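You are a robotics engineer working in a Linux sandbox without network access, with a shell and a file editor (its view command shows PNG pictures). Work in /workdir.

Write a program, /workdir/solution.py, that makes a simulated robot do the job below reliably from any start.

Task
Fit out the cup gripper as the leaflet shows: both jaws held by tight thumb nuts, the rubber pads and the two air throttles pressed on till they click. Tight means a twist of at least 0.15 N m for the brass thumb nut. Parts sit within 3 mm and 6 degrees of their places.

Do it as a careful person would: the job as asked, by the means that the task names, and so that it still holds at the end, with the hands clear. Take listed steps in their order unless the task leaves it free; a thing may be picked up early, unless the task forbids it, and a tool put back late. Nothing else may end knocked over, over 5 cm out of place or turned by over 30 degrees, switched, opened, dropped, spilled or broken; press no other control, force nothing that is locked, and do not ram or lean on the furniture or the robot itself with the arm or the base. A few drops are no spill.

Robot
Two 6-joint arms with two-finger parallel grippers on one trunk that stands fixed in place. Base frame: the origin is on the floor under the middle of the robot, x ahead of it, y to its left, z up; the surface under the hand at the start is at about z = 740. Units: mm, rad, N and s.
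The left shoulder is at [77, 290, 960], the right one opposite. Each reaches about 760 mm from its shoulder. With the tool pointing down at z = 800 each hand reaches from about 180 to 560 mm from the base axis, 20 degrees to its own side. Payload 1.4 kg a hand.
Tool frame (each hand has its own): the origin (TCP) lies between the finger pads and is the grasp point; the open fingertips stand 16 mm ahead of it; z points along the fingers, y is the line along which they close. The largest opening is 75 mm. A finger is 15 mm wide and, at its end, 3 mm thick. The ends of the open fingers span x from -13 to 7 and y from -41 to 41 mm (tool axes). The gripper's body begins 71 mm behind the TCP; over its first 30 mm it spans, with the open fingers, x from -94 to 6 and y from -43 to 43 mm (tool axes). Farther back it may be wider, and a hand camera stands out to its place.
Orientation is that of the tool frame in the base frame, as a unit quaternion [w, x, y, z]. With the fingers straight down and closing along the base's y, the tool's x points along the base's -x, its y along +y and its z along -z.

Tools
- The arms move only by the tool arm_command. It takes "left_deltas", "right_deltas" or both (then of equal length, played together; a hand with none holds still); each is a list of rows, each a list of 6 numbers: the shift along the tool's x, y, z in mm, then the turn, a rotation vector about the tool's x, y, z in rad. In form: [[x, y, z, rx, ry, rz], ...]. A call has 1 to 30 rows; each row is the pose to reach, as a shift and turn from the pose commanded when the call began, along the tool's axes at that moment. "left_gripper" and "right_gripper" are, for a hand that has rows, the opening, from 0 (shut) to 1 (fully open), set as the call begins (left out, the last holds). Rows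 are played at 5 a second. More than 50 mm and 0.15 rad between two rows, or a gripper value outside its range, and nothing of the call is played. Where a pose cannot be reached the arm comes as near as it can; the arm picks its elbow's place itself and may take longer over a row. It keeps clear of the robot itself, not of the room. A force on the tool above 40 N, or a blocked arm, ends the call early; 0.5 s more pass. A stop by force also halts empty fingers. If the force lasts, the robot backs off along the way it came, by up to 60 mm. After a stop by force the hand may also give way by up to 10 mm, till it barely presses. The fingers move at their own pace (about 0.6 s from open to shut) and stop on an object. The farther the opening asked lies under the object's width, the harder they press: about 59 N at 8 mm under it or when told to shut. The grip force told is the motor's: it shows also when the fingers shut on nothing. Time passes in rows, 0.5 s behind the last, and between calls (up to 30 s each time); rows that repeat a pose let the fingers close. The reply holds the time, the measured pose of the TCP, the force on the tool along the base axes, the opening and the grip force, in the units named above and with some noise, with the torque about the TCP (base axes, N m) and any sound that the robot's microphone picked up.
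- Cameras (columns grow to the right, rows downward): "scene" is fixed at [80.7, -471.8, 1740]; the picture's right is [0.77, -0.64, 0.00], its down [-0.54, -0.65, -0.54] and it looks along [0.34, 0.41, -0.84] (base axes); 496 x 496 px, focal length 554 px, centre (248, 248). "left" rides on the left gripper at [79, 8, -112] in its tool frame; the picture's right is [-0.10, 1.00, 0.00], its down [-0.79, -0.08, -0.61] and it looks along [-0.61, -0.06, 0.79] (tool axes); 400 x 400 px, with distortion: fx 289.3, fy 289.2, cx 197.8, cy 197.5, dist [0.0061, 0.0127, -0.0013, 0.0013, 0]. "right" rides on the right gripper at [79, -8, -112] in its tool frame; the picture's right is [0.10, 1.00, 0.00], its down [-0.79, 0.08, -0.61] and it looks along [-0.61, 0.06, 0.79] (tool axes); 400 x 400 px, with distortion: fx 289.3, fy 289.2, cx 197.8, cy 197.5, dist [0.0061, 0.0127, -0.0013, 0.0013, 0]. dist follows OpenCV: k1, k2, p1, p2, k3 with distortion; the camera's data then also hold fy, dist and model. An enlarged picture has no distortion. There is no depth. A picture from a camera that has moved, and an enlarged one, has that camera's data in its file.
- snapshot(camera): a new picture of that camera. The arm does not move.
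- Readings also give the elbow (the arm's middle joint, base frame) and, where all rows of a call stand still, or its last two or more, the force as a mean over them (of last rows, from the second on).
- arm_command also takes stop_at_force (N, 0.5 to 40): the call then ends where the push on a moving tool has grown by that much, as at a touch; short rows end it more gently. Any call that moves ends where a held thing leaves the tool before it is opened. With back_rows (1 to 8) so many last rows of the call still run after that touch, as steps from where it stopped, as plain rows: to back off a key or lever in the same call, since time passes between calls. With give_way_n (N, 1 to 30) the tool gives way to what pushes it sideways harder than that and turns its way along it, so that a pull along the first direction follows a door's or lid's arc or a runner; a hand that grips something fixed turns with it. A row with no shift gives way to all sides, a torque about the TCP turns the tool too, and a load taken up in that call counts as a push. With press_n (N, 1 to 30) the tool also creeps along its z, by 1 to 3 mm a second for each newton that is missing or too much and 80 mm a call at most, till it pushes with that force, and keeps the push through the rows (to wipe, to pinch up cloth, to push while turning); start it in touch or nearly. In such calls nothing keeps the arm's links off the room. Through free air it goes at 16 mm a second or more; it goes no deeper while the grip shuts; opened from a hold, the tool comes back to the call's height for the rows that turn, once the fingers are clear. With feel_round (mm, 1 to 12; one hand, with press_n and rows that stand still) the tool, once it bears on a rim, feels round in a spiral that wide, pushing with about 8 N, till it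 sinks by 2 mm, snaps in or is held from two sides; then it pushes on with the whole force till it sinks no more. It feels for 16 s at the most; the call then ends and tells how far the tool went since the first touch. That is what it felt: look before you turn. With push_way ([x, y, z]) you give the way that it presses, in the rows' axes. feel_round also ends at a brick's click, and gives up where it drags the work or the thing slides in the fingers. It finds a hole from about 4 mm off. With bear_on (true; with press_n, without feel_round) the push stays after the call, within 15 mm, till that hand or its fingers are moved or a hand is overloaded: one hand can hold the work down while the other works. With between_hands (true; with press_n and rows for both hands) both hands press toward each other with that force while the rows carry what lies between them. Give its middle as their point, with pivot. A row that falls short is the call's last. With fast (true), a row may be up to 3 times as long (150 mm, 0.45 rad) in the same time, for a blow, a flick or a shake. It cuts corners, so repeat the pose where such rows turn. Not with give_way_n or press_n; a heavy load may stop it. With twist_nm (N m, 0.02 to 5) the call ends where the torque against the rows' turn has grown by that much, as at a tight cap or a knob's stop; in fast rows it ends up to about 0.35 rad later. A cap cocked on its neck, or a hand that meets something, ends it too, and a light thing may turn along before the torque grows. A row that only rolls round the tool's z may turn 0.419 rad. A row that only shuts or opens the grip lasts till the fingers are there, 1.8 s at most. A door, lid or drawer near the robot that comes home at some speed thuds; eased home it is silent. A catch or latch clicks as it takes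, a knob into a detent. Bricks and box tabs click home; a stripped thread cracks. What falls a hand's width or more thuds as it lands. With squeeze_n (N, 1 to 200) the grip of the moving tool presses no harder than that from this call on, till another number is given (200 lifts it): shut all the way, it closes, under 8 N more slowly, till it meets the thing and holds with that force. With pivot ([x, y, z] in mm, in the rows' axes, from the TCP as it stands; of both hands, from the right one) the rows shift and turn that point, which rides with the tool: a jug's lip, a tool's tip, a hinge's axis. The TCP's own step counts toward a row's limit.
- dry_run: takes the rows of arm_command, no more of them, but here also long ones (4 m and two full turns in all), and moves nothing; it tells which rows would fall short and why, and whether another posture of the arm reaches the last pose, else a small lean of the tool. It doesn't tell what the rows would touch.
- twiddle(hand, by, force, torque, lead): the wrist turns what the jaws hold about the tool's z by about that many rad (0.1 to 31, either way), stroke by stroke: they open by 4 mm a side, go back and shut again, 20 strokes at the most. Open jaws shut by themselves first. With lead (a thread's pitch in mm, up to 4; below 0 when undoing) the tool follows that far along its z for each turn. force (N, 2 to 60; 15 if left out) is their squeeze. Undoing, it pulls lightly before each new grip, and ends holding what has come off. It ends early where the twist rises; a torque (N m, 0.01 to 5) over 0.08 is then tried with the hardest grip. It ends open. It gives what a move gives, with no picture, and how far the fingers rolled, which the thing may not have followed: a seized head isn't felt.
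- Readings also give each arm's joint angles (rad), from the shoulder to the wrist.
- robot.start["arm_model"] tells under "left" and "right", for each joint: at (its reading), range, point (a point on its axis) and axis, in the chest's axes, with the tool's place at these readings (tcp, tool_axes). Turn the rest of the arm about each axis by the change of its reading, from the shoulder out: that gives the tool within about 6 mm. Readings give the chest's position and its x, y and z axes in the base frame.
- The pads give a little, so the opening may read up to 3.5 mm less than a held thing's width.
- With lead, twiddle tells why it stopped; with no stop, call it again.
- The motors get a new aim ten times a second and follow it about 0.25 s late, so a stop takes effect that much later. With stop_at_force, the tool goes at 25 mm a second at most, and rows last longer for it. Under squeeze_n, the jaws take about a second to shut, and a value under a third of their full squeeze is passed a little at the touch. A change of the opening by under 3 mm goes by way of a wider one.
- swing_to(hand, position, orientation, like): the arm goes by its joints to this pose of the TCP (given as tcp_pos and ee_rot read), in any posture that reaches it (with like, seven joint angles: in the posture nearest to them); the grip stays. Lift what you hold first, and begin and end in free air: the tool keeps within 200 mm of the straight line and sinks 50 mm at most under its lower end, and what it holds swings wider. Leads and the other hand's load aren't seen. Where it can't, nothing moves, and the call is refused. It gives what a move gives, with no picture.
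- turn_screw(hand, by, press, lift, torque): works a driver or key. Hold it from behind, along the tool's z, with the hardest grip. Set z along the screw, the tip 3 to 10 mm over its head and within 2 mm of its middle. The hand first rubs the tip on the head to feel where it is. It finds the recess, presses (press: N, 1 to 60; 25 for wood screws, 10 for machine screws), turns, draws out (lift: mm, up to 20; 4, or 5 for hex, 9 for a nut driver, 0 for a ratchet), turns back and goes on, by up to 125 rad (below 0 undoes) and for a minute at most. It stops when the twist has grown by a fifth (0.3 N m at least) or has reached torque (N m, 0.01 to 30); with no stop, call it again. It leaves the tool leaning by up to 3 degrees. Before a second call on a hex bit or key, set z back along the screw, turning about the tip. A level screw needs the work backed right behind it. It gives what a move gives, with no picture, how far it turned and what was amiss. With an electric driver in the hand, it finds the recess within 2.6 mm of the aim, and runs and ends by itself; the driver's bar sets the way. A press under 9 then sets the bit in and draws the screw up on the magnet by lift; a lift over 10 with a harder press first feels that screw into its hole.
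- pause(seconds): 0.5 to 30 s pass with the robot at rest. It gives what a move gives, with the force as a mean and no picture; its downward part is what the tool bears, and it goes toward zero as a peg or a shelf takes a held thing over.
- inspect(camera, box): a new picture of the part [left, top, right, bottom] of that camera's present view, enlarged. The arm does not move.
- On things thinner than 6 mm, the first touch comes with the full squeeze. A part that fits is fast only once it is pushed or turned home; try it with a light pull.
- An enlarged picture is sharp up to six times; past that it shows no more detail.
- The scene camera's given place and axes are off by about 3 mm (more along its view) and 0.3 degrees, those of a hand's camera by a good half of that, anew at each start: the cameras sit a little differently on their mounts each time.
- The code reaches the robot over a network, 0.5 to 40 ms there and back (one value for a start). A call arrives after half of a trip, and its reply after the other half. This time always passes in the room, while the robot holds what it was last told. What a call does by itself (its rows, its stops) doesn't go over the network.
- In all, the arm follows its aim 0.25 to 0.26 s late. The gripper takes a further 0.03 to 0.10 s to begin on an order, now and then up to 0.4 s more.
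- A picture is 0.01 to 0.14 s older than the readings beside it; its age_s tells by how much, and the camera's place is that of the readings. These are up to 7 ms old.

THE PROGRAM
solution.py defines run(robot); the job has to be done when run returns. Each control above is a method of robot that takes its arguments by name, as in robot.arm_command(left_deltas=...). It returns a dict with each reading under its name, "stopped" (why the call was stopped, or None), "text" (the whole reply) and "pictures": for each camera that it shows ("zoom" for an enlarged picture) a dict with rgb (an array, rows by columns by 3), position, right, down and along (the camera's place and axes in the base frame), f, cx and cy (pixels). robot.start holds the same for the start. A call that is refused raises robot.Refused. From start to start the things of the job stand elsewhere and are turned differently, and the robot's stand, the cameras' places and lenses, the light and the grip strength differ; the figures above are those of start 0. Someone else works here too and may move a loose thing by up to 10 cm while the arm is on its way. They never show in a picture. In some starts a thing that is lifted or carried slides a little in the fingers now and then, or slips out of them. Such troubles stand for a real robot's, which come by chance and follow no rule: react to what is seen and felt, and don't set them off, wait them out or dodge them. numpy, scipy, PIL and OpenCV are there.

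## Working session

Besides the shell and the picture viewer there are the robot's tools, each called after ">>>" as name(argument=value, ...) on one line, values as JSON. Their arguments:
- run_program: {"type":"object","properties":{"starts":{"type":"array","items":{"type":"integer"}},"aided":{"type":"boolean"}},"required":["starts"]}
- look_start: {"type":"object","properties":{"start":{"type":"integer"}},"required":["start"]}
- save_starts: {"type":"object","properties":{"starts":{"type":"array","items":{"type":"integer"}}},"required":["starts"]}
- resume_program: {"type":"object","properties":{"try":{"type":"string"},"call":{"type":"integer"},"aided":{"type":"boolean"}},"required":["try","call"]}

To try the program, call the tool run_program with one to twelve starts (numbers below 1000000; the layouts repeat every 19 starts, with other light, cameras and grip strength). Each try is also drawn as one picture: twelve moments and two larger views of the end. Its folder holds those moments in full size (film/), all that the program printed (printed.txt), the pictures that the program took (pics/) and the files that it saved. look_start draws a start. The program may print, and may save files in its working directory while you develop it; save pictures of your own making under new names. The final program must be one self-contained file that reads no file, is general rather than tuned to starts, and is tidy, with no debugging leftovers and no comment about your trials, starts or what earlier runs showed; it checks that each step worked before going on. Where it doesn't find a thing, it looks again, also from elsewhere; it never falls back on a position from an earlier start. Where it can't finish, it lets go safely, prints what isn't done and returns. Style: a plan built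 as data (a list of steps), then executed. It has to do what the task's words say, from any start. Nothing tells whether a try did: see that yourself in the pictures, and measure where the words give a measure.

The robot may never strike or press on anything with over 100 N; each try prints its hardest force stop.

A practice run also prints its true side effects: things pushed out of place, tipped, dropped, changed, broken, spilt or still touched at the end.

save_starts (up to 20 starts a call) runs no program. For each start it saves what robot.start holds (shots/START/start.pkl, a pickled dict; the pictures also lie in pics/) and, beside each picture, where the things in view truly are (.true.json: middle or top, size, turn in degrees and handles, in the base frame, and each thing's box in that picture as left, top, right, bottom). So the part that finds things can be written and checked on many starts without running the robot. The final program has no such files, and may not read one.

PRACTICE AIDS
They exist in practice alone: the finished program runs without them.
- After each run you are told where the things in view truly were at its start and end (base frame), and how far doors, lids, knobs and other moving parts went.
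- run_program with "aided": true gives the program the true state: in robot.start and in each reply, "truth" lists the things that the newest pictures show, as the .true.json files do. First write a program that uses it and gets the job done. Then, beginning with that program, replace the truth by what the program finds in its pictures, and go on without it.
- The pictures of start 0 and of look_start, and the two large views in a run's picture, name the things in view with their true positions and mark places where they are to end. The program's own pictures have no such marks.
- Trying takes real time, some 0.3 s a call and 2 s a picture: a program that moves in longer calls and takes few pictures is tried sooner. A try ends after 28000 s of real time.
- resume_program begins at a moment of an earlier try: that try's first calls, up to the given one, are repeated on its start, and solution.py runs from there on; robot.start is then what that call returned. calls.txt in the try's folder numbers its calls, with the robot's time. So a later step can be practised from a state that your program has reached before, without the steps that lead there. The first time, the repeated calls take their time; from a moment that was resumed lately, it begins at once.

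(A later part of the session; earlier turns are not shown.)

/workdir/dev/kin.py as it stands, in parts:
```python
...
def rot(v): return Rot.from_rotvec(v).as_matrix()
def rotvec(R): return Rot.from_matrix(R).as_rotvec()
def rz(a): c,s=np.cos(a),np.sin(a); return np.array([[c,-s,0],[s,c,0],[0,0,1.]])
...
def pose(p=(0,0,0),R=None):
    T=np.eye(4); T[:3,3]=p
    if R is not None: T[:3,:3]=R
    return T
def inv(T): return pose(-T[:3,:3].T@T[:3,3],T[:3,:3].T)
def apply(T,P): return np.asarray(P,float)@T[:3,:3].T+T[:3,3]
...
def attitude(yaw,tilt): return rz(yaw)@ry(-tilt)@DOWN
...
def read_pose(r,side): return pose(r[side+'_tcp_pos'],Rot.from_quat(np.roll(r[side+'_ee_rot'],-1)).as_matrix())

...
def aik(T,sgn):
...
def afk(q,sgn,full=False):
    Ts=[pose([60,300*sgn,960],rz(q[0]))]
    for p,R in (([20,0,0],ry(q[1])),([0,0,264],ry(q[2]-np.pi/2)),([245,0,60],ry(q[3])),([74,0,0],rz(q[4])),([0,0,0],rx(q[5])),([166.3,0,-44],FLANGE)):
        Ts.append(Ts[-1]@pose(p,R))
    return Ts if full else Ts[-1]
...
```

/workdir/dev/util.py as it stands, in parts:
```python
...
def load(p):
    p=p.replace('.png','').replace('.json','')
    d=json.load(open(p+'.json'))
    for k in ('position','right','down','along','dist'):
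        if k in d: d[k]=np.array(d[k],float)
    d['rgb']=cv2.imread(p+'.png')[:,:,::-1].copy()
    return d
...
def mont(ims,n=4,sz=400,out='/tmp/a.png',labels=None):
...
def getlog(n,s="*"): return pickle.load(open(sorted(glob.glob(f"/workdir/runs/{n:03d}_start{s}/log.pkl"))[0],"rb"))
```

View /tmp/a.png

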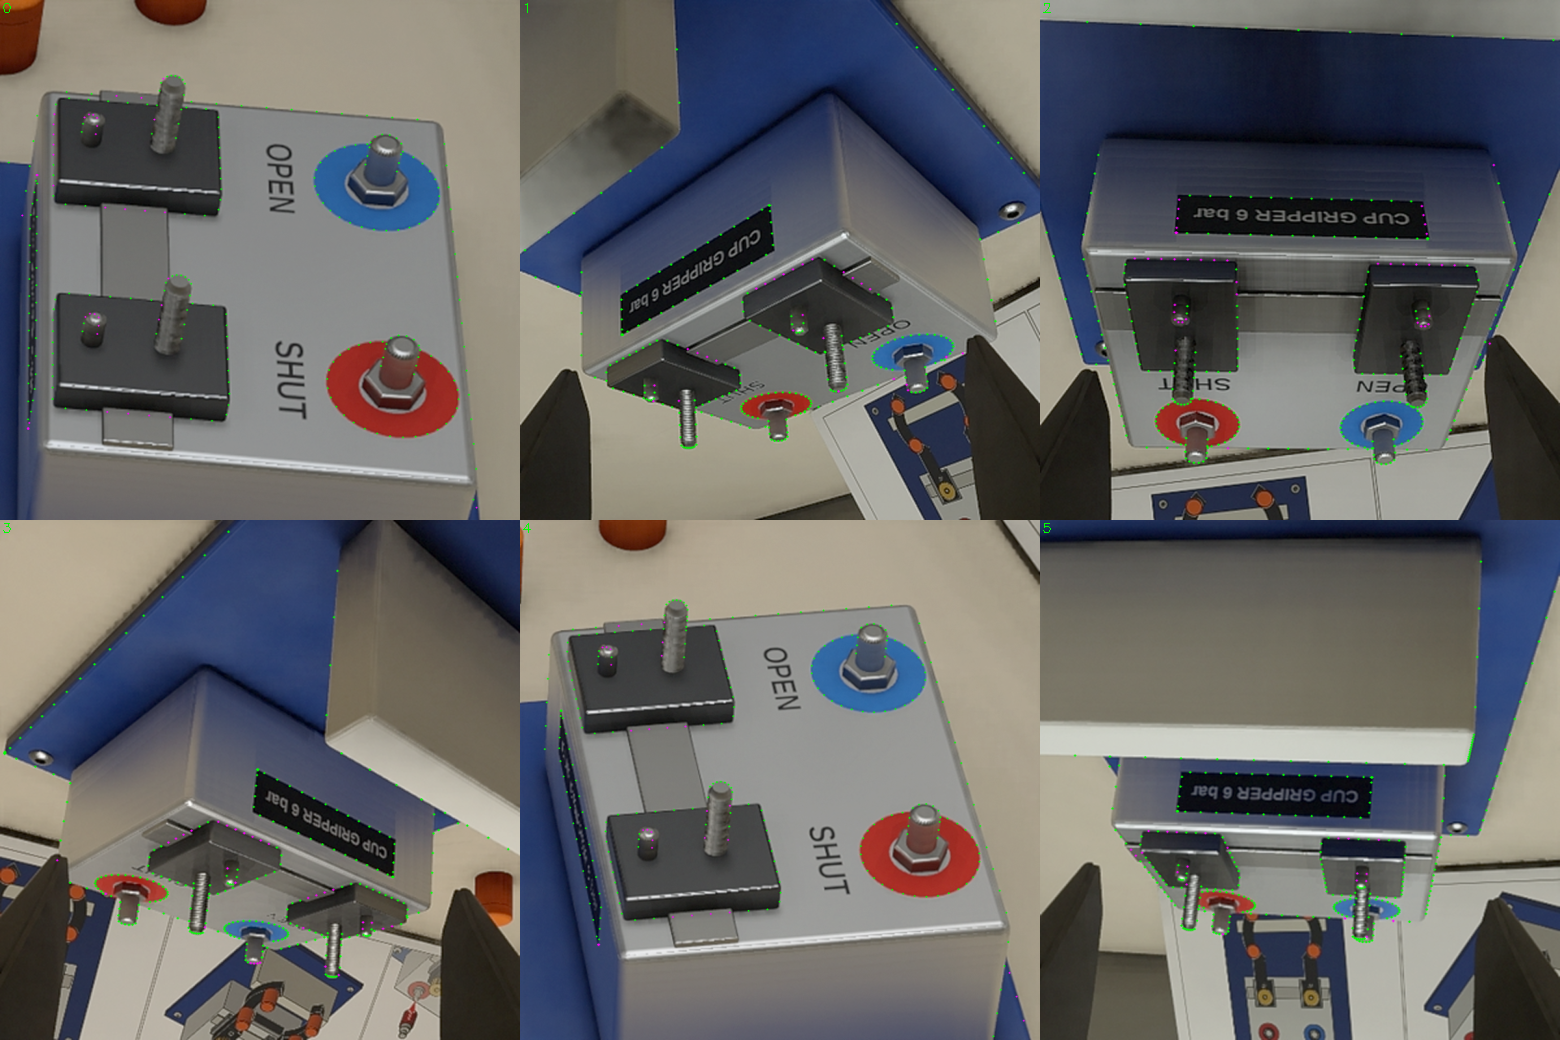

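```bash
cd /workdir; cat > /tmp/t.py <<'E'
import sys; sys.path.insert(0,'dev')
from util import *; from fixm import *
from scipy.optimize import least_squares
D,obs=pickle.load(open('/tmp/b1.pkl','rb'))
obs=[o for o in obs if o['tag']!='scene']
keys=[(1,'left'),(1,'right'),(20,'left'),(20,'right')]
for o in obs:
    o['g']=1 if o['tag']=='left' else -1; o['k']=keys.index((o['st'],o['tag']))
for k in range(4):
    ms=[inv(read_pose(o['r'],o['tag']))@o['cam'] for o in obs if o['k']==k]; m=np.mean(ms,0); m[:3,:3]=Rot.from_matrix(m[:3,:3]).as_matrix()
    print(m[:3].round(4).tolist())
    for o in obs:
        if o['k']==k: o['m']=m; o['tool']=o['cam']@inv(m); o['q']=aik(o['tool'],o['g'])[0]; o['qc']=aik(o['cmd'],o['g'])[0]
def grav(q,g):
    Ts=afk(q,g,True); ms=[(1,[0,0,132],1.5),(2,[130,0,50],1.0),(3,[60,0,30],.45),(4,[20,0,0],.4),(5,[80,0,0],.7)]
    tau=np.zeros(6)
    for j,(T,k) in enumerate(zip(Ts,(2,1,1,1,2,0))):
        for l,c,m in ms:
            if l>=j: tau[j]+=T[:3,k]@np.cross(apply(Ts[l],c)-T[:3,3],[0,0,-9.81e-3*m])
    return tau
for o in obs: o['tau']=grav(o['q'],o['g'])
C=pose([40,0,55])
def res(x,use,prior=True):
    F=pose(x[:3],rz(x[3])); out=[]
    for o in obs:
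        p=x[5+16*o['k']:][:16]*use
        T=afk(o['q']+p[:6]+np.r_[0,p[12:16],0]*o['tau'],o['g'])@o['m']@pose(p[6:9],rot(p[9:12]))
        S=o['T'].copy(); S[:3,3]*=x[4]
        E=inv(F@C)@T@S@C
        out.append(np.r_[E[:3,3]/.3,rotvec(E[:3,:3])/.003])
    if not prior: return np.array(out)*[.3,.3,.3,.172,.172,.172]
    return np.r_[np.concatenate(out),x[5:]/np.tile([.03]*6+[2]*3+[.004]*3+[.003,.003,.01,.01],4)]
for use in (np.r_[np.zeros(16)],np.r_[np.ones(12),np.zeros(4)],np.ones(16)):
    s=least_squares(res,np.r_[558,70,747,0,1,np.zeros(64)],args=(use,),max_nfev=8)
    print(s.x[:3],s.x[3:5].round(4).tolist(),'rms',res(s.x,use,False).std(0))
    if use[0]:
      for k in range(4): p=s.x[5+16*k:][:16]; print('  ',np.degrees(p[:6]),p[6:9],np.degrees(p[9:12]),np.degrees(p[12:]))
R=res(s.x,use,False)
for o,r in list(zip(obs,R))[:28:2]: print(r,o['q'],((o['qc']-o['q'])*1000).round(1))
E
time python3 /tmp/t.py
```

```text
[[-0.0962, -0.788, -0.6082, 78.872], [0.9954, -0.0753, -0.0598, 6.9864], [0.0013, -0.6111, 0.7915, -112.8833]]
[[0.0983, -0.7881, -0.6077, 79.1579], [0.9952, 0.0776, 0.0603, -7.3512], [-0.0004, -0.6107, 0.7919, -113.0643]]
[[-0.0952, -0.7873, -0.6092, 79.0128], [0.9955, -0.0748, -0.0589, 8.3086], [0.0008, -0.6121, 0.7908, -112.9507]]
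[[0.0993, -0.7877, -0.608, 78.1814], [0.9951, 0.0785, 0.0609, -7.591], [-0.0002, -0.6111, 0.7916, -112.4314]]
[560.62  72.32 747.71] [0.0082, 1.0027] rms [2.33 2.12 4.69 1.14 0.67 0.76]
[566.57  61.55 744.04] [-0.0218, 1.0002] rms [0.52 0.9  0.24 0.09 0.11 0.15]
   [-0.88  0.54 -0.03 -2.03  0.16  1.64] [0.79 0.37 3.55] [-0.17 -0.06 -0.04] [0. 0. 0. 0.]
   [-0.28  0.64  0.08 -0.23 -1.71 -0.17] [0.23 0.33 1.38] [ 0.07 -0.34 -0.28] [ 0. -0.  0. -0.]
   [-1.03  0.55 -0.05 -1.99  0.22  1.81] [-1.   -0.61 -1.08] [ 0.07 -0.05  0.03] [ 0. -0. -0.  0.]
   [-0.26  0.47  0.26 -0.16 -1.63 -0.46] [ 1.24 -1.7   1.62] [ 0.18 -0.18 -0.19] [0. 0. 0. 0.]
[567.58  60.05 745.1 ] [-0.0234, 1.0007] rms [0.51 0.88 0.22 0.09 0.1  0.14]
   [-0.98  0.65 -0.44 -2.02  0.15  1.65] [0.79 0.76 3.93] [-0.1  -0.05 -0.03] [ 0.01 -0.02  0.43 -0.1 ]
   [-0.44  0.47  0.06 -0.16 -1.73 -0.21] [-0.01  0.3   1.63] [-0.05 -0.32 -0.25] [ 0.01 -0.03  0.3   0.41]
   [-1.12  0.64 -0.3  -2.    0.21  1.82] [-1.   -0.35 -0.57] [ 0.1  -0.04  0.05] [ 0.01 -0.06  0.52 -0.03]
   [-0.41  0.1   0.22 -0.14 -1.64 -0.51] [ 0.99 -1.63  1.64] [ 0.19 -0.15 -0.16] [ 0.02 -0.    0.15  0.06]
[-0.24 -0.78 -0.   -0.04 -0.02 -0.08] [-0.23  0.42  1.7   0.53 -0.24  0.41] [-1.2 -6.1  6.8 -1.2 -0.1  1.1]
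[-0.16 -0.56  0.06 -0.06  0.   -0.05] [-0.31  0.52  1.68  0.37 -0.17  0.25] [-1.9 -8.6  2.3 -2.9  0.2 -0.6]
[ 0.16  0.38  0.18 -0.12  0.11 -0.08] [-0.45  0.86  0.69  1.39  0.06 -0.32] [ -1.4  18.6 -28.8  10.5   6.1  -3.7]
[ 0.15  0.58 -0.18  0.01  0.16  0.12] [-0.35  0.29  1.94  0.3  -0.06  0.08] [ 1.4 -7.2  4.1  0.4 -2.   4.8]
[ 0.49  1.31 -0.01 -0.04 -0.04  0.1 ] [-0.31  0.51  1.4   0.85 -0.12  0.28] [ 1.9 -3.6  3.   2.2  1.9 -1. ]
[ 0.2   0.11  0.11 -0.11 -0.03 -0.03] [-0.3   0.54  1.53  0.61 -0.15  0.3 ] [ 0.8 -5.1  1.1  4.9 -5.3 -0.6]
[-0.53  0.18 -0.1  -0.12 -0.27 -0.13] [-0.01  0.89  1.01  1.05 -0.66  1.25] [-1.8  1.6  3.9 -1.8  2.   0.9]
[ 0.5  -1.11  0.31 -0.08 -0.   -0.11] [ 0.67  0.88  0.98  0.83 -0.15  0.28] [-6.2 -4.4 -7.1 -0.7 -4.1  4.4]
[ 0.54 -0.72 -0.19  0.04  0.06 -0.04] [ 0.58  0.56  1.66  0.25  0.02 -0.02] [ -1.8 -10.5  11.6  -7.7   2.4  -6.8]
[ 0.42 -0.78  0.52 -0.   -0.   -0.1 ] [ 0.69  0.73  1.36  0.45 -0.19  0.28] [-1.7 -3.7 -0.9 -1.  -4.2  1.8]
[-0.12  0.07  0.12  0.06  0.13 -0.19] [ 0.91  1.01  0.8   0.99 -0.58  1.  ] [-5.9  7.3 -1.7  1.3 -4.2  5.8]
[-0.88  0.94  0.09  0.06  0.01  0.3 ] [ 0.4   0.93  0.86  0.95  0.36 -0.68] [  2.5   4.5 -16.7  12.2  -0.1  -4.2]
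[-0.48  1.23  0.01 -0.01 -0.05  0.13] [ 0.54  0.57  1.45  0.58  0.09 -0.14] [-3.  -6.   3.5 -1.7 -2.4  1.9]
[ 0.    0.34 -0.41  0.04  0.    0.07] [ 0.62  0.7   1.33  0.55 -0.05  0.07] [ -0.7  10.8 -11.5   9.    1.4  -3.7]
real	0m8.140s
user	0m9.750s
sys	0m0.040s
```

```bash
cd /workdir; cat > dev/mot.py <<'E'

import pickle,time,cv2
def pack(p): return {**p,'rgb':cv2.imencode('.png',p['rgb'])[1]}
class Bot:
    def __init__(s,robot):
        s.robot=robot; s.r=robot.start; s.g={'left':1,'right':-1}; s.cmd={k:read_pose(s.r,k) for k in s.g}; s.log=[]
    def play(s,paths,**kw):
        n=max(map(len,paths.values()))
        for i in range(0,n,30):
            a={}
            for k,P in paths.items():
                P=(P+[P[-1]]*n)[:n][i:i+30]; I=inv(s.cmd[k])
                a[k+'_deltas']=[np.r_[(I@T)[:3,3],rotvec((I@T)[:3,:3])].tolist() for T in P]; s.cmd[k]=P[-1]
            s.r=s.robot.arm_command(**a,**kw)
            if s.r['stopped']: print('STOP',s.r['stopped']); break
        return s.r
    def path(s,k,T,joint=True,step=45,turn=.135):
        A=s.cmd[k]; g=s.g[k]; q0,q1=aik(A,g)[0],aik(T,g)[0]; v=rotvec(A[:3,:3].T@T[:3,:3])
        for n in range(1,200):
            us=np.arange(1,n+1)/n
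            P=[afk(q0+(q1-q0)*u,g) if joint else pose(A[:3,3]+(T-A)[:3,3]*u,A[:3,:3]@rot(v*u)) for u in us]
            if all(np.linalg.norm((b-a)[:3,3])<=step and np.linalg.norm(rotvec(a[:3,:3].T@b[:3,:3]))<=turn for a,b in zip([A]+P,P)): return P
    def go(s,joint=True,step=45,opts={},**t): return s.play({k:s.path(k,T,joint,step) for k,T in t.items()},**opts)
    def pic(s,cam,box=None):
        n=496 if cam=='scene' else 400
        return s.robot.inspect(camera=cam,box=[float(b) for b in (box if box is not None else [0,0,n,n])])['pictures']['zoom']
    def keep(s,tag,pics,**kw): s.log.append(dict(tag=tag,r={k:v for k,v in s.r.items() if k not in('pictures','text')},pics=[pack(p) for p in pics],cmd=dict(s.cmd),**kw))
    def save(s): pickle.dump(s.log,open('log.pkl','wb'))
def proj(p,X):
    d=np.array(X)-p['position']; z=d@p['along']; return np.stack([p['cx']+p['f']*(d@p['right'])/z,p['cy']+p['f']*(d@p['down'])/z],-1)
def around(p,X):
    uv=proj(p,X); lo,hi=uv.min(0),uv.max(0); c=(lo+hi)/2; n=p['rgb'].shape[0]; h=min(n/2,max(hi-lo)/2); c=np.clip(c,h,n-h)
    return [c[0]-h,c[1]-h,c[0]+h,c[1]+h]
E
cat > /tmp/e.py <<'E'
def run(robot):
    b=Bot(robot)
    both=lambda x,y,z,yaw,t:{k:pose([x,y*g,z],attitude(yaw*g,t)) for k,g in b.g.items()}
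    b.go(**both(200,480,1020,.8,0))
    sc=robot.snapshot(camera='scene'); p=sc['pictures']['scene']
    b.keep('scene',[p,b.pic('scene',around(p,[(x,y,770) for x in (440,700) for y in (-130,170)]))],truth=sc['truth'])
    for v in ((290,300,1060,0,.05),(450,300,1060,0,.3)):
        b.go(**both(*v))
        for k in b.g: b.keep(k,[b.pic(k)])
    for k in b.g:
        b.go(**{k:both(450,110,950,-.45,.45)[k]})
        b.keep(k,[b.pic(k),b.pic(k,[80,0,320,240])])
        b.go(**{k:both(450,300,1060,0,.3)[k]})
    b.save()
E
cat dev/kin.py dev/mot.py /tmp/e.py > solution.py
```

```text
(no output)
```

>>> run_program(starts=[0,1,2,3,4,5,6,7,8,9,10,11], aided=true)

```text
start 0: the program ran to its end; ended at 13 s after 17 calls; force stops 0; side effects: none; picture: runs/007_start0/film.png
truly, at the start (base frame, mm): left gripper jaw middle [423.0, -113.0, 755.0], turned -101.0 degrees; right gripper jaw middle [410.0, 144.0, 755.0], turned 75.0 degrees; brass thumb nut middle [451.0, -280.0, 747.0], turned 2.0 degrees; brass thumb nut middle [475.0, -397.0, 747.0], turned 121.0 degrees; rubber grip pad middle [374.0, 396.0, 752.0], turned -85.0 degrees; rubber grip pad middle [436.0, 208.0, 752.0], turned -123.0 degrees; rubber grip pad middle [483.0, 233.0, 752.0], turned -88.0 degrees; rubber grip pad middle [589.0, 288.0, 752.0], turned 114.0 degrees; blue air throttle middle [556.0, -444.0, 757.0], turned -81.0 degrees; red air throttle middle [629.0, -151.0, 757.0], turned -8.0 degrees
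truly, at the end (base frame, mm): left gripper jaw middle [423.0, -113.0, 755.0], turned -101.0 degrees; right gripper jaw middle [410.0, 144.0, 755.0], turned 75.0 degrees; brass thumb nut middle [475.0, -397.0, 747.0], turned 121.0 degrees; rubber grip pad middle [374.0, 396.0, 752.0], turned -85.0 degrees; rubber grip pad middle [436.0, 208.0, 752.0], turned -123.0 degrees; rubber grip pad middle [483.0, 233.0, 752.0], turned -88.0 degrees; rubber grip pad middle [589.0, 288.0, 752.0], turned 114.0 degrees; blue air throttle middle [556.0, -444.0, 757.0], turned -81.0 degrees; red air throttle middle [629.0, -151.0, 757.0], turned -8.0 degrees

start 1: the program ran to its end; ended at 13 s after 17 calls; force stops 0; side effects: none; picture: runs/007_start1/film.png
truly, at the start (base frame, mm): left gripper jaw middle [367.0, -23.0, 755.0], turned -131.0 degrees; right gripper jaw middle [350.0, 128.0, 755.0], turned -175.0 degrees; brass thumb nut middle [557.0, -77.0, 747.0], turned 163.0 degrees; brass thumb nut middle [464.0, -162.0, 747.0], turned 153.0 degrees; rubber grip pad middle [482.0, 351.0, 752.0], turned 4.0 degrees; rubber grip pad middle [555.0, 205.0, 752.0], turned -83.0 degrees; rubber grip pad middle [507.0, 287.0, 752.0], turned -52.0 degrees; rubber grip pad middle [601.0, 230.0, 752.0], turned 147.0 degrees; blue air throttle middle [493.0, -254.0, 757.0], turned 172.0 degrees; red air throttle middle [692.0, -177.0, 757.0], turned 103.0 degrees
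truly, at the end (base frame, mm): left gripper jaw middle [367.0, -23.0, 755.0], turned -131.0 degrees; right gripper jaw middle [350.0, 128.0, 755.0], turned -175.0 degrees; brass thumb nut middle [557.0, -77.0, 747.0], turned 163.0 degrees; rubber grip pad middle [482.0, 351.0, 752.0], turned 4.0 degrees; rubber grip pad middle [555.0, 205.0, 752.0], turned -83.0 degrees; rubber grip pad middle [507.0, 287.0, 752.0], turned -52.0 degrees; rubber grip pad middle [601.0, 230.0, 752.0], turned 147.0 degrees; blue air throttle middle [493.0, -254.0, 757.0], turned 172.0 degrees; red air throttle middle [692.0, -177.0, 757.0], turned 103.0 degrees

start 2: the program ran to its end; ended at 14 s after 17 calls; force stops 0; side effects: none; picture: runs/007_start2/film.png
truly, at the start (base frame, mm): left gripper jaw middle [374.0, -43.0, 755.0], turned 54.0 degrees; right gripper jaw middle [412.0, 218.0, 755.0], turned -42.0 degrees; brass thumb nut middle [528.0, -119.0, 747.0], turned -177.0 degrees; brass thumb nut middle [387.0, -245.0, 747.0], turned 110.0 degrees; rubber grip pad middle [429.0, 316.0, 752.0], turned -95.0 degrees; rubber grip pad middle [497.0, 346.0, 752.0], turned -66.0 degrees; rubber grip pad middle [486.0, 529.0, 752.0], turned -44.0 degrees; rubber grip pad middle [619.0, 301.0, 752.0], turned 54.0 degrees; blue air throttle middle [429.0, -195.0, 757.0], turned -174.0 degrees; red air throttle middle [399.0, -150.0, 757.0], turned -116.0 degrees
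truly, at the end (base frame, mm): left gripper jaw middle [374.0, -43.0, 755.0], turned 54.0 degrees; right gripper jaw middle [412.0, 218.0, 755.0], turned -42.0 degrees; brass thumb nut middle [528.0, -119.0, 747.0], turned -177.0 degrees; brass thumb nut middle [387.0, -245.0, 747.0], turned 110.0 degrees; rubber grip pad middle [429.0, 316.0, 752.0], turned -95.0 degrees; rubber grip pad middle [497.0, 346.0, 752.0], turned -66.0 degrees; rubber grip pad middle [486.0, 529.0, 752.0], turned -44.0 degrees; rubber grip pad middle [619.0, 301.0, 752.0], turned 54.0 degrees; blue air throttle middle [429.0, -195.0, 757.0], turned -174.0 degrees; red air throttle middle [399.0, -150.0, 757.0], turned -116.0 degrees

start 3: the program ran to its end; ended at 13 s after 17 calls; force stops 0; side effects: none; picture: runs/007_start3/film.png
truly, at the start (base frame, mm): left gripper jaw middle [513.0, -176.0, 755.0], turned 85.0 degrees; right gripper jaw middle [619.0, 181.0, 755.0], turned 117.0 degrees; brass thumb nut middle [533.0, -298.0, 747.0], turned 63.0 degrees; brass thumb nut middle [449.0, -249.0, 747.0], turned 172.0 degrees; rubber grip pad middle [375.0, 396.0, 752.0], turned 160.0 degrees; rubber grip pad middle [430.0, 326.0, 752.0], turned 67.0 degrees; rubber grip pad middle [566.0, 367.0, 752.0], turned 28.0 degrees; rubber grip pad middle [690.0, 311.0, 752.0], turned 67.0 degrees; blue air throttle middle [485.0, -374.0, 757.0], turned 99.0 degrees; red air throttle middle [765.0, -229.0, 757.0], turned 17.0 degrees
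truly, at the end (base frame, mm): left gripper jaw middle [513.0, -176.0, 755.0], turned 85.0 degrees; right gripper jaw middle [619.0, 181.0, 755.0], turned 117.0 degrees; brass thumb nut middle [533.0, -298.0, 747.0], turned 63.0 degrees; brass thumb nut middle [449.0, -249.0, 747.0], turned 172.0 degrees; rubber grip pad middle [375.0, 396.0, 752.0], turned 160.0 degrees; rubber grip pad middle [430.0, 326.0, 752.0], turned 67.0 degrees; rubber grip pad middle [566.0, 367.0, 752.0], turned 28.0 degrees; rubber grip pad middle [690.0, 311.0, 752.0], turned 67.0 degrees; blue air throttle middle [485.0, -374.0, 757.0], turned 99.0 degrees; red air throttle middle [765.0, -229.0, 757.0], turned 17.0 degrees

start 4: the program ran to its end; ended at 12 s after 17 calls; force stops 0; side effects: none; picture: runs/007_start4/film.png
truly, at the start (base frame, mm): left gripper jaw middle [326.0, 41.0, 755.0], turned 153.0 degrees; right gripper jaw middle [477.0, 247.0, 755.0], turned 111.0 degrees; brass thumb nut middle [422.0, -74.0, 747.0], turned 12.0 degrees; brass thumb nut middle [295.0, -110.0, 747.0], turned 124.0 degrees; rubber grip pad middle [373.0, 371.0, 752.0], turned -171.0 degrees; rubber grip pad middle [533.0, 397.0, 752.0], turned -88.0 degrees; rubber grip pad middle [504.0, 351.0, 752.0], turned -139.0 degrees; rubber grip pad middle [578.0, 339.0, 752.0], turned -73.0 degrees; blue air throttle middle [667.0, -293.0, 757.0], turned 162.0 degrees; red air throttle middle [557.0, -170.0, 757.0], turned 117.0 degrees
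truly, at the end (base frame, mm): left gripper jaw middle [326.0, 41.0, 755.0], turned 153.0 degrees; right gripper jaw middle [477.0, 247.0, 755.0], turned 111.0 degrees; brass thumb nut middle [422.0, -74.0, 747.0], turned 12.0 degrees; brass thumb nut middle [295.0, -110.0, 747.0], turned 124.0 degrees; rubber grip pad middle [373.0, 371.0, 752.0], turned -171.0 degrees; rubber grip pad middle [533.0, 397.0, 752.0], turned -88.0 degrees; rubber grip pad middle [504.0, 351.0, 752.0], turned -139.0 degrees; rubber grip pad middle [578.0, 339.0, 752.0], turned -73.0 degrees; blue air throttle middle [667.0, -293.0, 757.0], turned 162.0 degrees; red air throttle middle [557.0, -170.0, 757.0], turned 117.0 degrees

start 5: the program ran to its end; ended at 12 s after 17 calls; force stops 0; side effects: none; picture: runs/007_start5/film.png
truly, at the start (base frame, mm): left gripper jaw middle [429.0, -68.0, 755.0], turned -160.0 degrees; right gripper jaw middle [343.0, 197.0, 755.0], turned 28.0 degrees; brass thumb nut middle [439.0, -204.0, 747.0], turned -23.0 degrees; brass thumb nut middle [440.0, -312.0, 747.0], turned -23.0 degrees; rubber grip pad middle [481.0, 288.0, 752.0], turned -14.0 degrees; rubber grip pad middle [433.0, 209.0, 752.0], turned 39.0 degrees; rubber grip pad middle [602.0, 286.0, 752.0], turned 4.0 degrees; rubber grip pad middle [525.0, 270.0, 752.0], turned -128.0 degrees; blue air throttle middle [506.0, -280.0, 757.0], turned -76.0 degrees; red air throttle middle [556.0, -167.0, 757.0], turned 122.0 degrees
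truly, at the end (base frame, mm): left gripper jaw middle [429.0, -68.0, 755.0], turned -160.0 degrees; right gripper jaw middle [343.0, 197.0, 755.0], turned 28.0 degrees; brass thumb nut middle [439.0, -204.0, 747.0], turned -23.0 degrees; brass thumb nut middle [440.0, -312.0, 747.0], turned -23.0 degrees; rubber grip pad middle [481.0, 288.0, 752.0], turned -14.0 degrees; rubber grip pad middle [433.0, 209.0, 752.0], turned 39.0 degrees; rubber grip pad middle [602.0, 286.0, 752.0], turned 4.0 degrees; rubber grip pad middle [525.0, 270.0, 752.0], turned -128.0 degrees; blue air throttle middle [506.0, -280.0, 757.0], turned -76.0 degrees; red air throttle middle [556.0, -167.0, 757.0], turned 122.0 degrees

start 6: the program ran to its end; ended at 12 s after 17 calls; force stops 0; side effects: none; picture: runs/007_start6/film.png
truly, at the start (base frame, mm): left gripper jaw middle [393.0, -169.0, 755.0], turned -177.0 degrees; right gripper jaw middle [575.0, 172.0, 755.0], turned -153.0 degrees; brass thumb nut middle [534.0, -200.0, 747.0], turned -85.0 degrees; brass thumb nut middle [493.0, -324.0, 747.0], turned -125.0 degrees; rubber grip pad middle [477.0, 240.0, 752.0], turned -131.0 degrees; rubber grip pad middle [504.0, 330.0, 752.0], turned 22.0 degrees; rubber grip pad middle [453.0, 314.0, 752.0], turned -119.0 degrees; rubber grip pad middle [576.0, 272.0, 752.0], turned 97.0 degrees; blue air throttle middle [682.0, -360.0, 757.0], turned -76.0 degrees; red air throttle middle [687.0, -194.0, 757.0], turned -144.0 degrees
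truly, at the end (base frame, mm): right gripper jaw middle [575.0, 172.0, 755.0], turned -153.0 degrees; brass thumb nut middle [534.0, -200.0, 747.0], turned -85.0 degrees; brass thumb nut middle [493.0, -324.0, 747.0], turned -125.0 degrees; rubber grip pad middle [477.0, 240.0, 752.0], turned -131.0 degrees; rubber grip pad middle [504.0, 330.0, 752.0], turned 22.0 degrees; rubber grip pad middle [453.0, 314.0, 752.0], turned -119.0 degrees; rubber grip pad middle [576.0, 272.0, 752.0], turned 97.0 degrees; blue air throttle middle [682.0, -360.0, 757.0], turned -76.0 degrees; red air throttle middle [687.0, -194.0, 757.0], turned -144.0 degrees

start 7: the program ran to its end; ended at 13 s after 17 calls; force stops 0; side effects: none; picture: runs/007_start7/film.png
truly, at the start (base frame, mm): left gripper jaw middle [379.0, -99.0, 755.0], turned 125.0 degrees; right gripper jaw middle [412.0, 112.0, 755.0], turned 35.0 degrees; brass thumb nut middle [450.0, -263.0, 747.0], turned 46.0 degrees; brass thumb nut middle [509.0, -217.0, 747.0], turned -19.0 degrees; rubber grip pad middle [469.0, 343.0, 752.0], turned 88.0 degrees; rubber grip pad middle [462.0, 294.0, 752.0], turned 74.0 degrees; rubber grip pad middle [668.0, 257.0, 752.0], turned 10.0 degrees; rubber grip pad middle [537.0, 201.0, 752.0], turned 62.0 degrees; blue air throttle middle [713.0, -301.0, 757.0], turned -40.0 degrees; red air throttle middle [551.0, -186.0, 757.0], turned -128.0 degrees
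truly, at the end (base frame, mm): left gripper jaw middle [379.0, -99.0, 755.0], turned 125.0 degrees; right gripper jaw middle [412.0, 112.0, 755.0], turned 35.0 degrees; brass thumb nut middle [450.0, -263.0, 747.0], turned 46.0 degrees; brass thumb nut middle [509.0, -217.0, 747.0], turned -19.0 degrees; rubber grip pad middle [469.0, 343.0, 752.0], turned 88.0 degrees; rubber grip pad middle [462.0, 294.0, 752.0], turned 74.0 degrees; rubber grip pad middle [668.0, 257.0, 752.0], turned 10.0 degrees; rubber grip pad middle [537.0, 201.0, 752.0], turned 62.0 degrees; blue air throttle middle [713.0, -301.0, 757.0], turned -40.0 degrees; red air throttle middle [551.0, -186.0, 757.0], turned -128.0 degrees

start 8: the program ran to its end; ended at 12 s after 17 calls; force stops 0; side effects: none; picture: runs/007_start8/film.png
truly, at the start (base frame, mm): left gripper jaw middle [397.0, -128.0, 755.0], turned -62.0 degrees; right gripper jaw middle [567.0, 137.0, 755.0], turned -83.0 degrees; brass thumb nut middle [483.0, -226.0, 747.0], turned -29.0 degrees; brass thumb nut middle [528.0, -287.0, 747.0], turned -61.0 degrees; rubber grip pad middle [488.0, 297.0, 752.0], turned 77.0 degrees; rubber grip pad middle [438.0, 143.0, 752.0], turned -150.0 degrees; rubber grip pad middle [657.0, 322.0, 752.0], turned -72.0 degrees; rubber grip pad middle [436.0, 258.0, 752.0], turned 17.0 degrees; blue air throttle middle [617.0, -195.0, 757.0], turned 33.0 degrees; red air throttle middle [574.0, -322.0, 757.0], turned 90.0 degrees
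truly, at the end (base frame, mm): left gripper jaw middle [397.0, -128.0, 755.0], turned -62.0 degrees; right gripper jaw middle [567.0, 137.0, 755.0], turned -83.0 degrees; brass thumb nut middle [483.0, -226.0, 747.0], turned -29.0 degrees; brass thumb nut middle [528.0, -287.0, 747.0], turned -61.0 degrees; rubber grip pad middle [438.0, 143.0, 752.0], turned -150.0 degrees; rubber grip pad middle [657.0, 322.0, 752.0], turned -72.0 degrees; rubber grip pad middle [436.0, 258.0, 752.0], turned 17.0 degrees; blue air throttle middle [617.0, -195.0, 757.0], turned 33.0 degrees; red air throttle middle [574.0, -322.0, 757.0], turned 90.0 degrees

start 9: the program ran to its end; ended at 13 s after 17 calls; force stops 0; side effects: none; picture: runs/007_start9/film.png
truly, at the start (base frame, mm): left gripper jaw middle [376.0, -93.0, 755.0], turned 167.0 degrees; right gripper jaw middle [495.0, 145.0, 755.0], turned 19.0 degrees; brass thumb nut middle [505.0, -126.0, 747.0], turned 154.0 degrees; brass thumb nut middle [501.0, -258.0, 747.0], turned 130.0 degrees; rubber grip pad middle [553.0, 325.0, 752.0], turned 124.0 degrees; rubber grip pad middle [413.0, 75.0, 752.0], turned -65.0 degrees; rubber grip pad middle [438.0, 248.0, 752.0], turned 120.0 degrees; rubber grip pad middle [701.0, 175.0, 752.0], turned -76.0 degrees; blue air throttle middle [424.0, -308.0, 757.0], turned -124.0 degrees; red air throttle middle [626.0, -211.0, 757.0], turned -173.0 degrees
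truly, at the end (base frame, mm): left gripper jaw middle [376.0, -93.0, 755.0], turned 167.0 degrees; right gripper jaw middle [495.0, 145.0, 755.0], turned 19.0 degrees; brass thumb nut middle [505.0, -126.0, 747.0], turned 154.0 degrees; brass thumb nut middle [501.0, -258.0, 747.0], turned 130.0 degrees; rubber grip pad middle [553.0, 325.0, 752.0], turned 124.0 degrees; rubber grip pad middle [413.0, 75.0, 752.0], turned -65.0 degrees; rubber grip pad middle [438.0, 248.0, 752.0], turned 120.0 degrees; rubber grip pad middle [701.0, 175.0, 752.0], turned -76.0 degrees; blue air throttle middle [424.0, -308.0, 757.0], turned -124.0 degrees; red air throttle middle [626.0, -211.0, 757.0], turned -173.0 degrees

start 10: the program ran to its end; ended at 12 s after 17 calls; force stops 0; side effects: none; picture: runs/007_start10/film.png
truly, at the start (base frame, mm): left gripper jaw middle [527.0, -132.0, 755.0], turned 82.0 degrees; right gripper jaw middle [300.0, 117.0, 755.0], turned 6.0 degrees; brass thumb nut middle [321.0, -297.0, 747.0], turned 175.0 degrees; brass thumb nut middle [486.0, -409.0, 747.0], turned -75.0 degrees; rubber grip pad middle [292.0, 316.0, 752.0], turned -140.0 degrees; rubber grip pad middle [491.0, 294.0, 752.0], turned -26.0 degrees; rubber grip pad middle [658.0, 381.0, 752.0], turned -105.0 degrees; rubber grip pad middle [448.0, 242.0, 752.0], turned -101.0 degrees; blue air throttle middle [744.0, -271.0, 757.0], turned -57.0 degrees
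truly, at the end (base frame, mm): left gripper jaw middle [527.0, -132.0, 755.0], turned 82.0 degrees; right gripper jaw middle [300.0, 117.0, 755.0], turned 6.0 degrees; brass thumb nut middle [321.0, -297.0, 747.0], turned 175.0 degrees; brass thumb nut middle [486.0, -409.0, 747.0], turned -75.0 degrees; rubber grip pad middle [292.0, 316.0, 752.0], turned -140.0 degrees; rubber grip pad middle [491.0, 294.0, 752.0], turned -26.0 degrees; rubber grip pad middle [658.0, 381.0, 752.0], turned -105.0 degrees; rubber grip pad middle [448.0, 242.0, 752.0], turned -101.0 degrees; blue air throttle middle [744.0, -271.0, 757.0], turned -57.0 degrees

start 11: the program ran to its end; ended at 12 s after 17 calls; force stops 0; side effects: none; picture: runs/007_start11/film.png
truly, at the start (base frame, mm): left gripper jaw middle [388.0, -186.0, 755.0], turned -100.0 degrees; right gripper jaw middle [338.0, 22.0, 755.0], turned 58.0 degrees; brass thumb nut middle [335.0, -281.0, 747.0], turned 2.0 degrees; brass thumb nut middle [406.0, -295.0, 747.0], turned 146.0 degrees; rubber grip pad middle [411.0, 308.0, 752.0], turned -9.0 degrees; rubber grip pad middle [473.0, 263.0, 752.0], turned 125.0 degrees; rubber grip pad middle [516.0, 350.0, 752.0], turned 140.0 degrees; rubber grip pad middle [483.0, 183.0, 752.0], turned 173.0 degrees; blue air throttle middle [543.0, -363.0, 757.0], turned 174.0 degrees; red air throttle middle [647.0, -253.0, 757.0], turned -123.0 degrees
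truly, at the end (base frame, mm): right gripper jaw middle [338.0, 22.0, 755.0], turned 58.0 degrees; rubber grip pad middle [411.0, 308.0, 752.0], turned -9.0 degrees; rubber grip pad middle [473.0, 263.0, 752.0], turned 125.0 degrees; rubber grip pad middle [516.0, 350.0, 752.0], turned 140.0 degrees; rubber grip pad middle [483.0, 183.0, 752.0], turned 173.0 degrees; blue air throttle middle [543.0, -363.0, 757.0], turned 174.0 degrees; red air throttle middle [647.0, -253.0, 757.0], turned -123.0 degrees
```

```bash
cd /workdir; for d in runs/007*; do stat -c %y $d/solution.py $d/log.pkl | cut -c12-19 | xargs; done
```

```text
13:53:49 13:54:26
13:53:12 13:53:44
13:54:43 13:55:07
13:54:39 13:55:04
13:53:58 13:54:33
13:54:40 13:55:06
13:53:15 13:53:42
13:53:16 13:53:47
13:53:58 13:54:32
13:53:19 13:53:54
13:54:03 13:54:34
13:54:36 13:55:02
```

>>> run_program(starts=[12,13,14,15,16,17,18], aided=true)

```text
start 12: the program ran to its end; ended at 12 s after 17 calls; force stops 0; side effects: none; picture: runs/008_start12/film.png
truly, at the start (base frame, mm): left gripper jaw middle [370.0, -51.0, 755.0], turned 9.0 degrees; right gripper jaw middle [493.0, 235.0, 755.0], turned 8.0 degrees; brass thumb nut middle [454.0, -159.0, 747.0], turned -48.0 degrees; brass thumb nut middle [549.0, -196.0, 747.0], turned 53.0 degrees; rubber grip pad middle [399.0, 311.0, 752.0], turned -138.0 degrees; rubber grip pad middle [541.0, 366.0, 752.0], turned 118.0 degrees; rubber grip pad middle [706.0, 430.0, 752.0], turned 33.0 degrees; rubber grip pad middle [575.0, 243.0, 752.0], turned -127.0 degrees; blue air throttle middle [465.0, -253.0, 757.0], turned -5.0 degrees; red air throttle middle [556.0, -155.0, 757.0], turned -101.0 degrees
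truly, at the end (base frame, mm): right gripper jaw middle [493.0, 235.0, 755.0], turned 8.0 degrees; brass thumb nut middle [549.0, -196.0, 747.0], turned 53.0 degrees; rubber grip pad middle [399.0, 311.0, 752.0], turned -138.0 degrees; rubber grip pad middle [541.0, 366.0, 752.0], turned 118.0 degrees; rubber grip pad middle [706.0, 430.0, 752.0], turned 33.0 degrees; rubber grip pad middle [575.0, 243.0, 752.0], turned -127.0 degrees; red air throttle middle [556.0, -155.0, 757.0], turned -101.0 degrees

start 13: the program ran to its end; ended at 13 s after 17 calls; force stops 0; side effects: none; picture: runs/008_start13/film.png
truly, at the start (base frame, mm): left gripper jaw middle [366.0, -70.0, 755.0], turned -36.0 degrees; right gripper jaw middle [573.0, 212.0, 755.0], turned 97.0 degrees; brass thumb nut middle [501.0, -149.0, 747.0], turned -1.0 degrees; rubber grip pad middle [424.0, 274.0, 752.0], turned -152.0 degrees; rubber grip pad middle [317.0, 253.0, 752.0], turned 174.0 degrees; rubber grip pad middle [662.0, 330.0, 752.0], turned 125.0 degrees; rubber grip pad middle [512.0, 279.0, 752.0], turned -162.0 degrees; blue air throttle middle [533.0, -343.0, 757.0], turned -122.0 degrees; red air throttle middle [671.0, -212.0, 757.0], turned 79.0 degrees
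truly, at the end (base frame, mm): left gripper jaw middle [366.0, -70.0, 755.0], turned -36.0 degrees; right gripper jaw middle [573.0, 212.0, 755.0], turned 97.0 degrees; brass thumb nut middle [501.0, -149.0, 747.0], turned -1.0 degrees; brass thumb nut middle [454.0, -437.0, 747.0], turned -143.0 degrees; rubber grip pad middle [424.0, 274.0, 752.0], turned -152.0 degrees; rubber grip pad middle [317.0, 253.0, 752.0], turned 174.0 degrees; rubber grip pad middle [662.0, 330.0, 752.0], turned 125.0 degrees; blue air throttle middle [533.0, -343.0, 757.0], turned -122.0 degrees; red air throttle middle [671.0, -212.0, 757.0], turned 79.0 degrees

start 14: the program ran to its end; ended at 12 s after 17 calls; force stops 0; side effects: none; picture: runs/008_start14/film.png
truly, at the start (base frame, mm): left gripper jaw middle [519.0, -156.0, 755.0], turned 14.0 degrees; right gripper jaw middle [413.0, 97.0, 755.0], turned 37.0 degrees; brass thumb nut middle [519.0, -304.0, 747.0], turned 107.0 degrees; brass thumb nut middle [435.0, -411.0, 747.0], turned -84.0 degrees; rubber grip pad middle [408.0, 233.0, 752.0], turned 84.0 degrees; rubber grip pad middle [585.0, 289.0, 752.0], turned 60.0 degrees; rubber grip pad middle [583.0, 337.0, 752.0], turned -6.0 degrees; rubber grip pad middle [676.0, 259.0, 752.0], turned 109.0 degrees; blue air throttle middle [646.0, -335.0, 757.0], turned -117.0 degrees; red air throttle middle [532.0, -262.0, 757.0], turned -31.0 degrees
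truly, at the end (base frame, mm): left gripper jaw middle [519.0, -156.0, 755.0], turned 14.0 degrees; right gripper jaw middle [413.0, 97.0, 755.0], turned 37.0 degrees; brass thumb nut middle [519.0, -304.0, 747.0], turned 107.0 degrees; rubber grip pad middle [408.0, 233.0, 752.0], turned 84.0 degrees; rubber grip pad middle [585.0, 289.0, 752.0], turned 60.0 degrees; rubber grip pad middle [583.0, 337.0, 752.0], turned -6.0 degrees; rubber grip pad middle [676.0, 259.0, 752.0], turned 109.0 degrees; blue air throttle middle [646.0, -335.0, 757.0], turned -117.0 degrees; red air throttle middle [532.0, -262.0, 757.0], turned -31.0 degrees

start 15: the program ran to its end; ended at 13 s after 17 calls; force stops 0; side effects: none; picture: runs/008_start15/film.png
truly, at the start (base frame, mm): left gripper jaw middle [524.0, -127.0, 755.0], turned 100.0 degrees; right gripper jaw middle [419.0, 160.0, 755.0], turned -17.0 degrees; brass thumb nut middle [520.0, -226.0, 747.0], turned -170.0 degrees; brass thumb nut middle [365.0, -276.0, 747.0], turned -135.0 degrees; rubber grip pad middle [423.0, 376.0, 752.0], turned 108.0 degrees; rubber grip pad middle [339.0, 261.0, 752.0], turned 177.0 degrees; rubber grip pad middle [677.0, 434.0, 752.0], turned 140.0 degrees; rubber grip pad middle [659.0, 261.0, 752.0], turned 174.0 degrees; blue air throttle middle [533.0, -360.0, 757.0], turned 45.0 degrees; red air throttle middle [482.0, -287.0, 757.0], turned 135.0 degrees
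truly, at the end (base frame, mm): left gripper jaw middle [524.0, -127.0, 755.0], turned 100.0 degrees; right gripper jaw middle [419.0, 160.0, 755.0], turned -17.0 degrees; brass thumb nut middle [520.0, -226.0, 747.0], turned -170.0 degrees; brass thumb nut middle [365.0, -276.0, 747.0], turned -135.0 degrees; rubber grip pad middle [423.0, 376.0, 752.0], turned 108.0 degrees; rubber grip pad middle [339.0, 261.0, 752.0], turned 177.0 degrees; rubber grip pad middle [677.0, 434.0, 752.0], turned 140.0 degrees; rubber grip pad middle [659.0, 261.0, 752.0], turned 174.0 degrees; blue air throttle middle [533.0, -360.0, 757.0], turned 45.0 degrees; red air throttle middle [482.0, -287.0, 757.0], turned 135.0 degrees

start 16: the program ran to its end; ended at 12 s after 17 calls; force stops 0; side effects: none; picture: runs/008_start16/film.png
truly, at the start (base frame, mm): left gripper jaw middle [378.0, -126.0, 755.0], turned -63.0 degrees; right gripper jaw middle [547.0, 161.0, 755.0], turned 81.0 degrees; brass thumb nut middle [501.0, -286.0, 747.0], turned 120.0 degrees; brass thumb nut middle [315.0, -289.0, 747.0], turned 103.0 degrees; rubber grip pad middle [392.0, 410.0, 752.0], turned 7.0 degrees; rubber grip pad middle [549.0, 250.0, 752.0], turned -8.0 degrees; rubber grip pad middle [640.0, 218.0, 752.0], turned 178.0 degrees; rubber grip pad middle [705.0, 207.0, 752.0], turned 73.0 degrees; blue air throttle middle [520.0, -391.0, 757.0], turned -30.0 degrees; red air throttle middle [622.0, -241.0, 757.0], turned 173.0 degrees
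truly, at the end (base frame, mm): left gripper jaw middle [378.0, -126.0, 755.0], turned -63.0 degrees; right gripper jaw middle [547.0, 161.0, 755.0], turned 81.0 degrees; brass thumb nut middle [501.0, -286.0, 747.0], turned 120.0 degrees; brass thumb nut middle [315.0, -289.0, 747.0], turned 103.0 degrees; rubber grip pad middle [392.0, 410.0, 752.0], turned 7.0 degrees; rubber grip pad middle [549.0, 250.0, 752.0], turned -8.0 degrees; rubber grip pad middle [640.0, 218.0, 752.0], turned 178.0 degrees; rubber grip pad middle [705.0, 207.0, 752.0], turned 73.0 degrees; blue air throttle middle [520.0, -391.0, 757.0], turned -30.0 degrees; red air throttle middle [622.0, -241.0, 757.0], turned 173.0 degrees

start 17: the program ran to its end; ended at 13 s after 17 calls; force stops 0; side effects: none; picture: runs/008_start17/film.png
truly, at the start (base frame, mm): left gripper jaw middle [407.0, -145.0, 755.0], turned -88.0 degrees; right gripper jaw middle [389.0, 102.0, 755.0], turned -128.0 degrees; brass thumb nut middle [455.0, -365.0, 747.0], turned -160.0 degrees; brass thumb nut middle [375.0, -391.0, 747.0], turned -177.0 degrees; rubber grip pad middle [347.0, 295.0, 752.0], turned -14.0 degrees; rubber grip pad middle [501.0, 167.0, 752.0], turned -46.0 degrees; rubber grip pad middle [642.0, 221.0, 752.0], turned -77.0 degrees; blue air throttle middle [589.0, -311.0, 757.0], turned -127.0 degrees; red air throttle middle [566.0, -173.0, 757.0], turned -97.0 degrees
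truly, at the end (base frame, mm): left gripper jaw middle [407.0, -145.0, 755.0], turned -88.0 degrees; right gripper jaw middle [389.0, 102.0, 755.0], turned -128.0 degrees; brass thumb nut middle [455.0, -365.0, 747.0], turned -160.0 degrees; brass thumb nut middle [375.0, -391.0, 747.0], turned -177.0 degrees; rubber grip pad middle [347.0, 295.0, 752.0], turned -14.0 degrees; rubber grip pad middle [501.0, 167.0, 752.0], turned -46.0 degrees; rubber grip pad middle [642.0, 221.0, 752.0], turned -77.0 degrees; blue air throttle middle [589.0, -311.0, 757.0], turned -127.0 degrees; red air throttle middle [566.0, -173.0, 757.0], turned -97.0 degrees

start 18: the program ran to its end; ended at 13 s after 17 calls; force stops 0; side effects: none; picture: runs/008_start18/film.png
truly, at the start (base frame, mm): left gripper jaw middle [447.0, -158.0, 755.0], turned 153.0 degrees; right gripper jaw middle [453.0, 125.0, 755.0], turned -55.0 degrees; brass thumb nut middle [358.0, -253.0, 747.0], turned 9.0 degrees; brass thumb nut middle [543.0, -300.0, 747.0], turned 91.0 degrees; rubber grip pad middle [427.0, 383.0, 752.0], turned 132.0 degrees; rubber grip pad middle [337.0, 251.0, 752.0], turned -169.0 degrees; rubber grip pad middle [622.0, 331.0, 752.0], turned 117.0 degrees; rubber grip pad middle [476.0, 271.0, 752.0], turned -85.0 degrees; blue air throttle middle [585.0, -324.0, 757.0], turned 4.0 degrees; red air throttle middle [525.0, -388.0, 757.0], turned 141.0 degrees
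truly, at the end (base frame, mm): left gripper jaw middle [447.0, -158.0, 755.0], turned 153.0 degrees; right gripper jaw middle [453.0, 125.0, 755.0], turned -55.0 degrees; brass thumb nut middle [358.0, -253.0, 747.0], turned 9.0 degrees; brass thumb nut middle [543.0, -300.0, 747.0], turned 91.0 degrees; rubber grip pad middle [427.0, 383.0, 752.0], turned 132.0 degrees; rubber grip pad middle [337.0, 251.0, 752.0], turned -169.0 degrees; rubber grip pad middle [622.0, 331.0, 752.0], turned 117.0 degrees; rubber grip pad middle [476.0, 271.0, 752.0], turned -85.0 degrees; blue air throttle middle [585.0, -324.0, 757.0], turned 4.0 degrees; red air throttle middle [525.0, -388.0, 757.0], turned 141.0 degrees
```

```bash
cd /workdir; cat >> dev/util.py <<'E'
def unpack(p): return {**p,'rgb':cv2.imdecode(p['rgb'],cv2.IMREAD_COLOR)}
def survey(i): return getlog(7 if i<12 else 8,i)
E
python3 -c "
import sys; sys.path.insert(0,'dev')
from util import *
mont([unpack(l['pics'][0])['rgb'][::-1,::-1] for i in (2,3,9,10) for l in survey(i)[1:]],6,266)"
```

```text
(no output)
```

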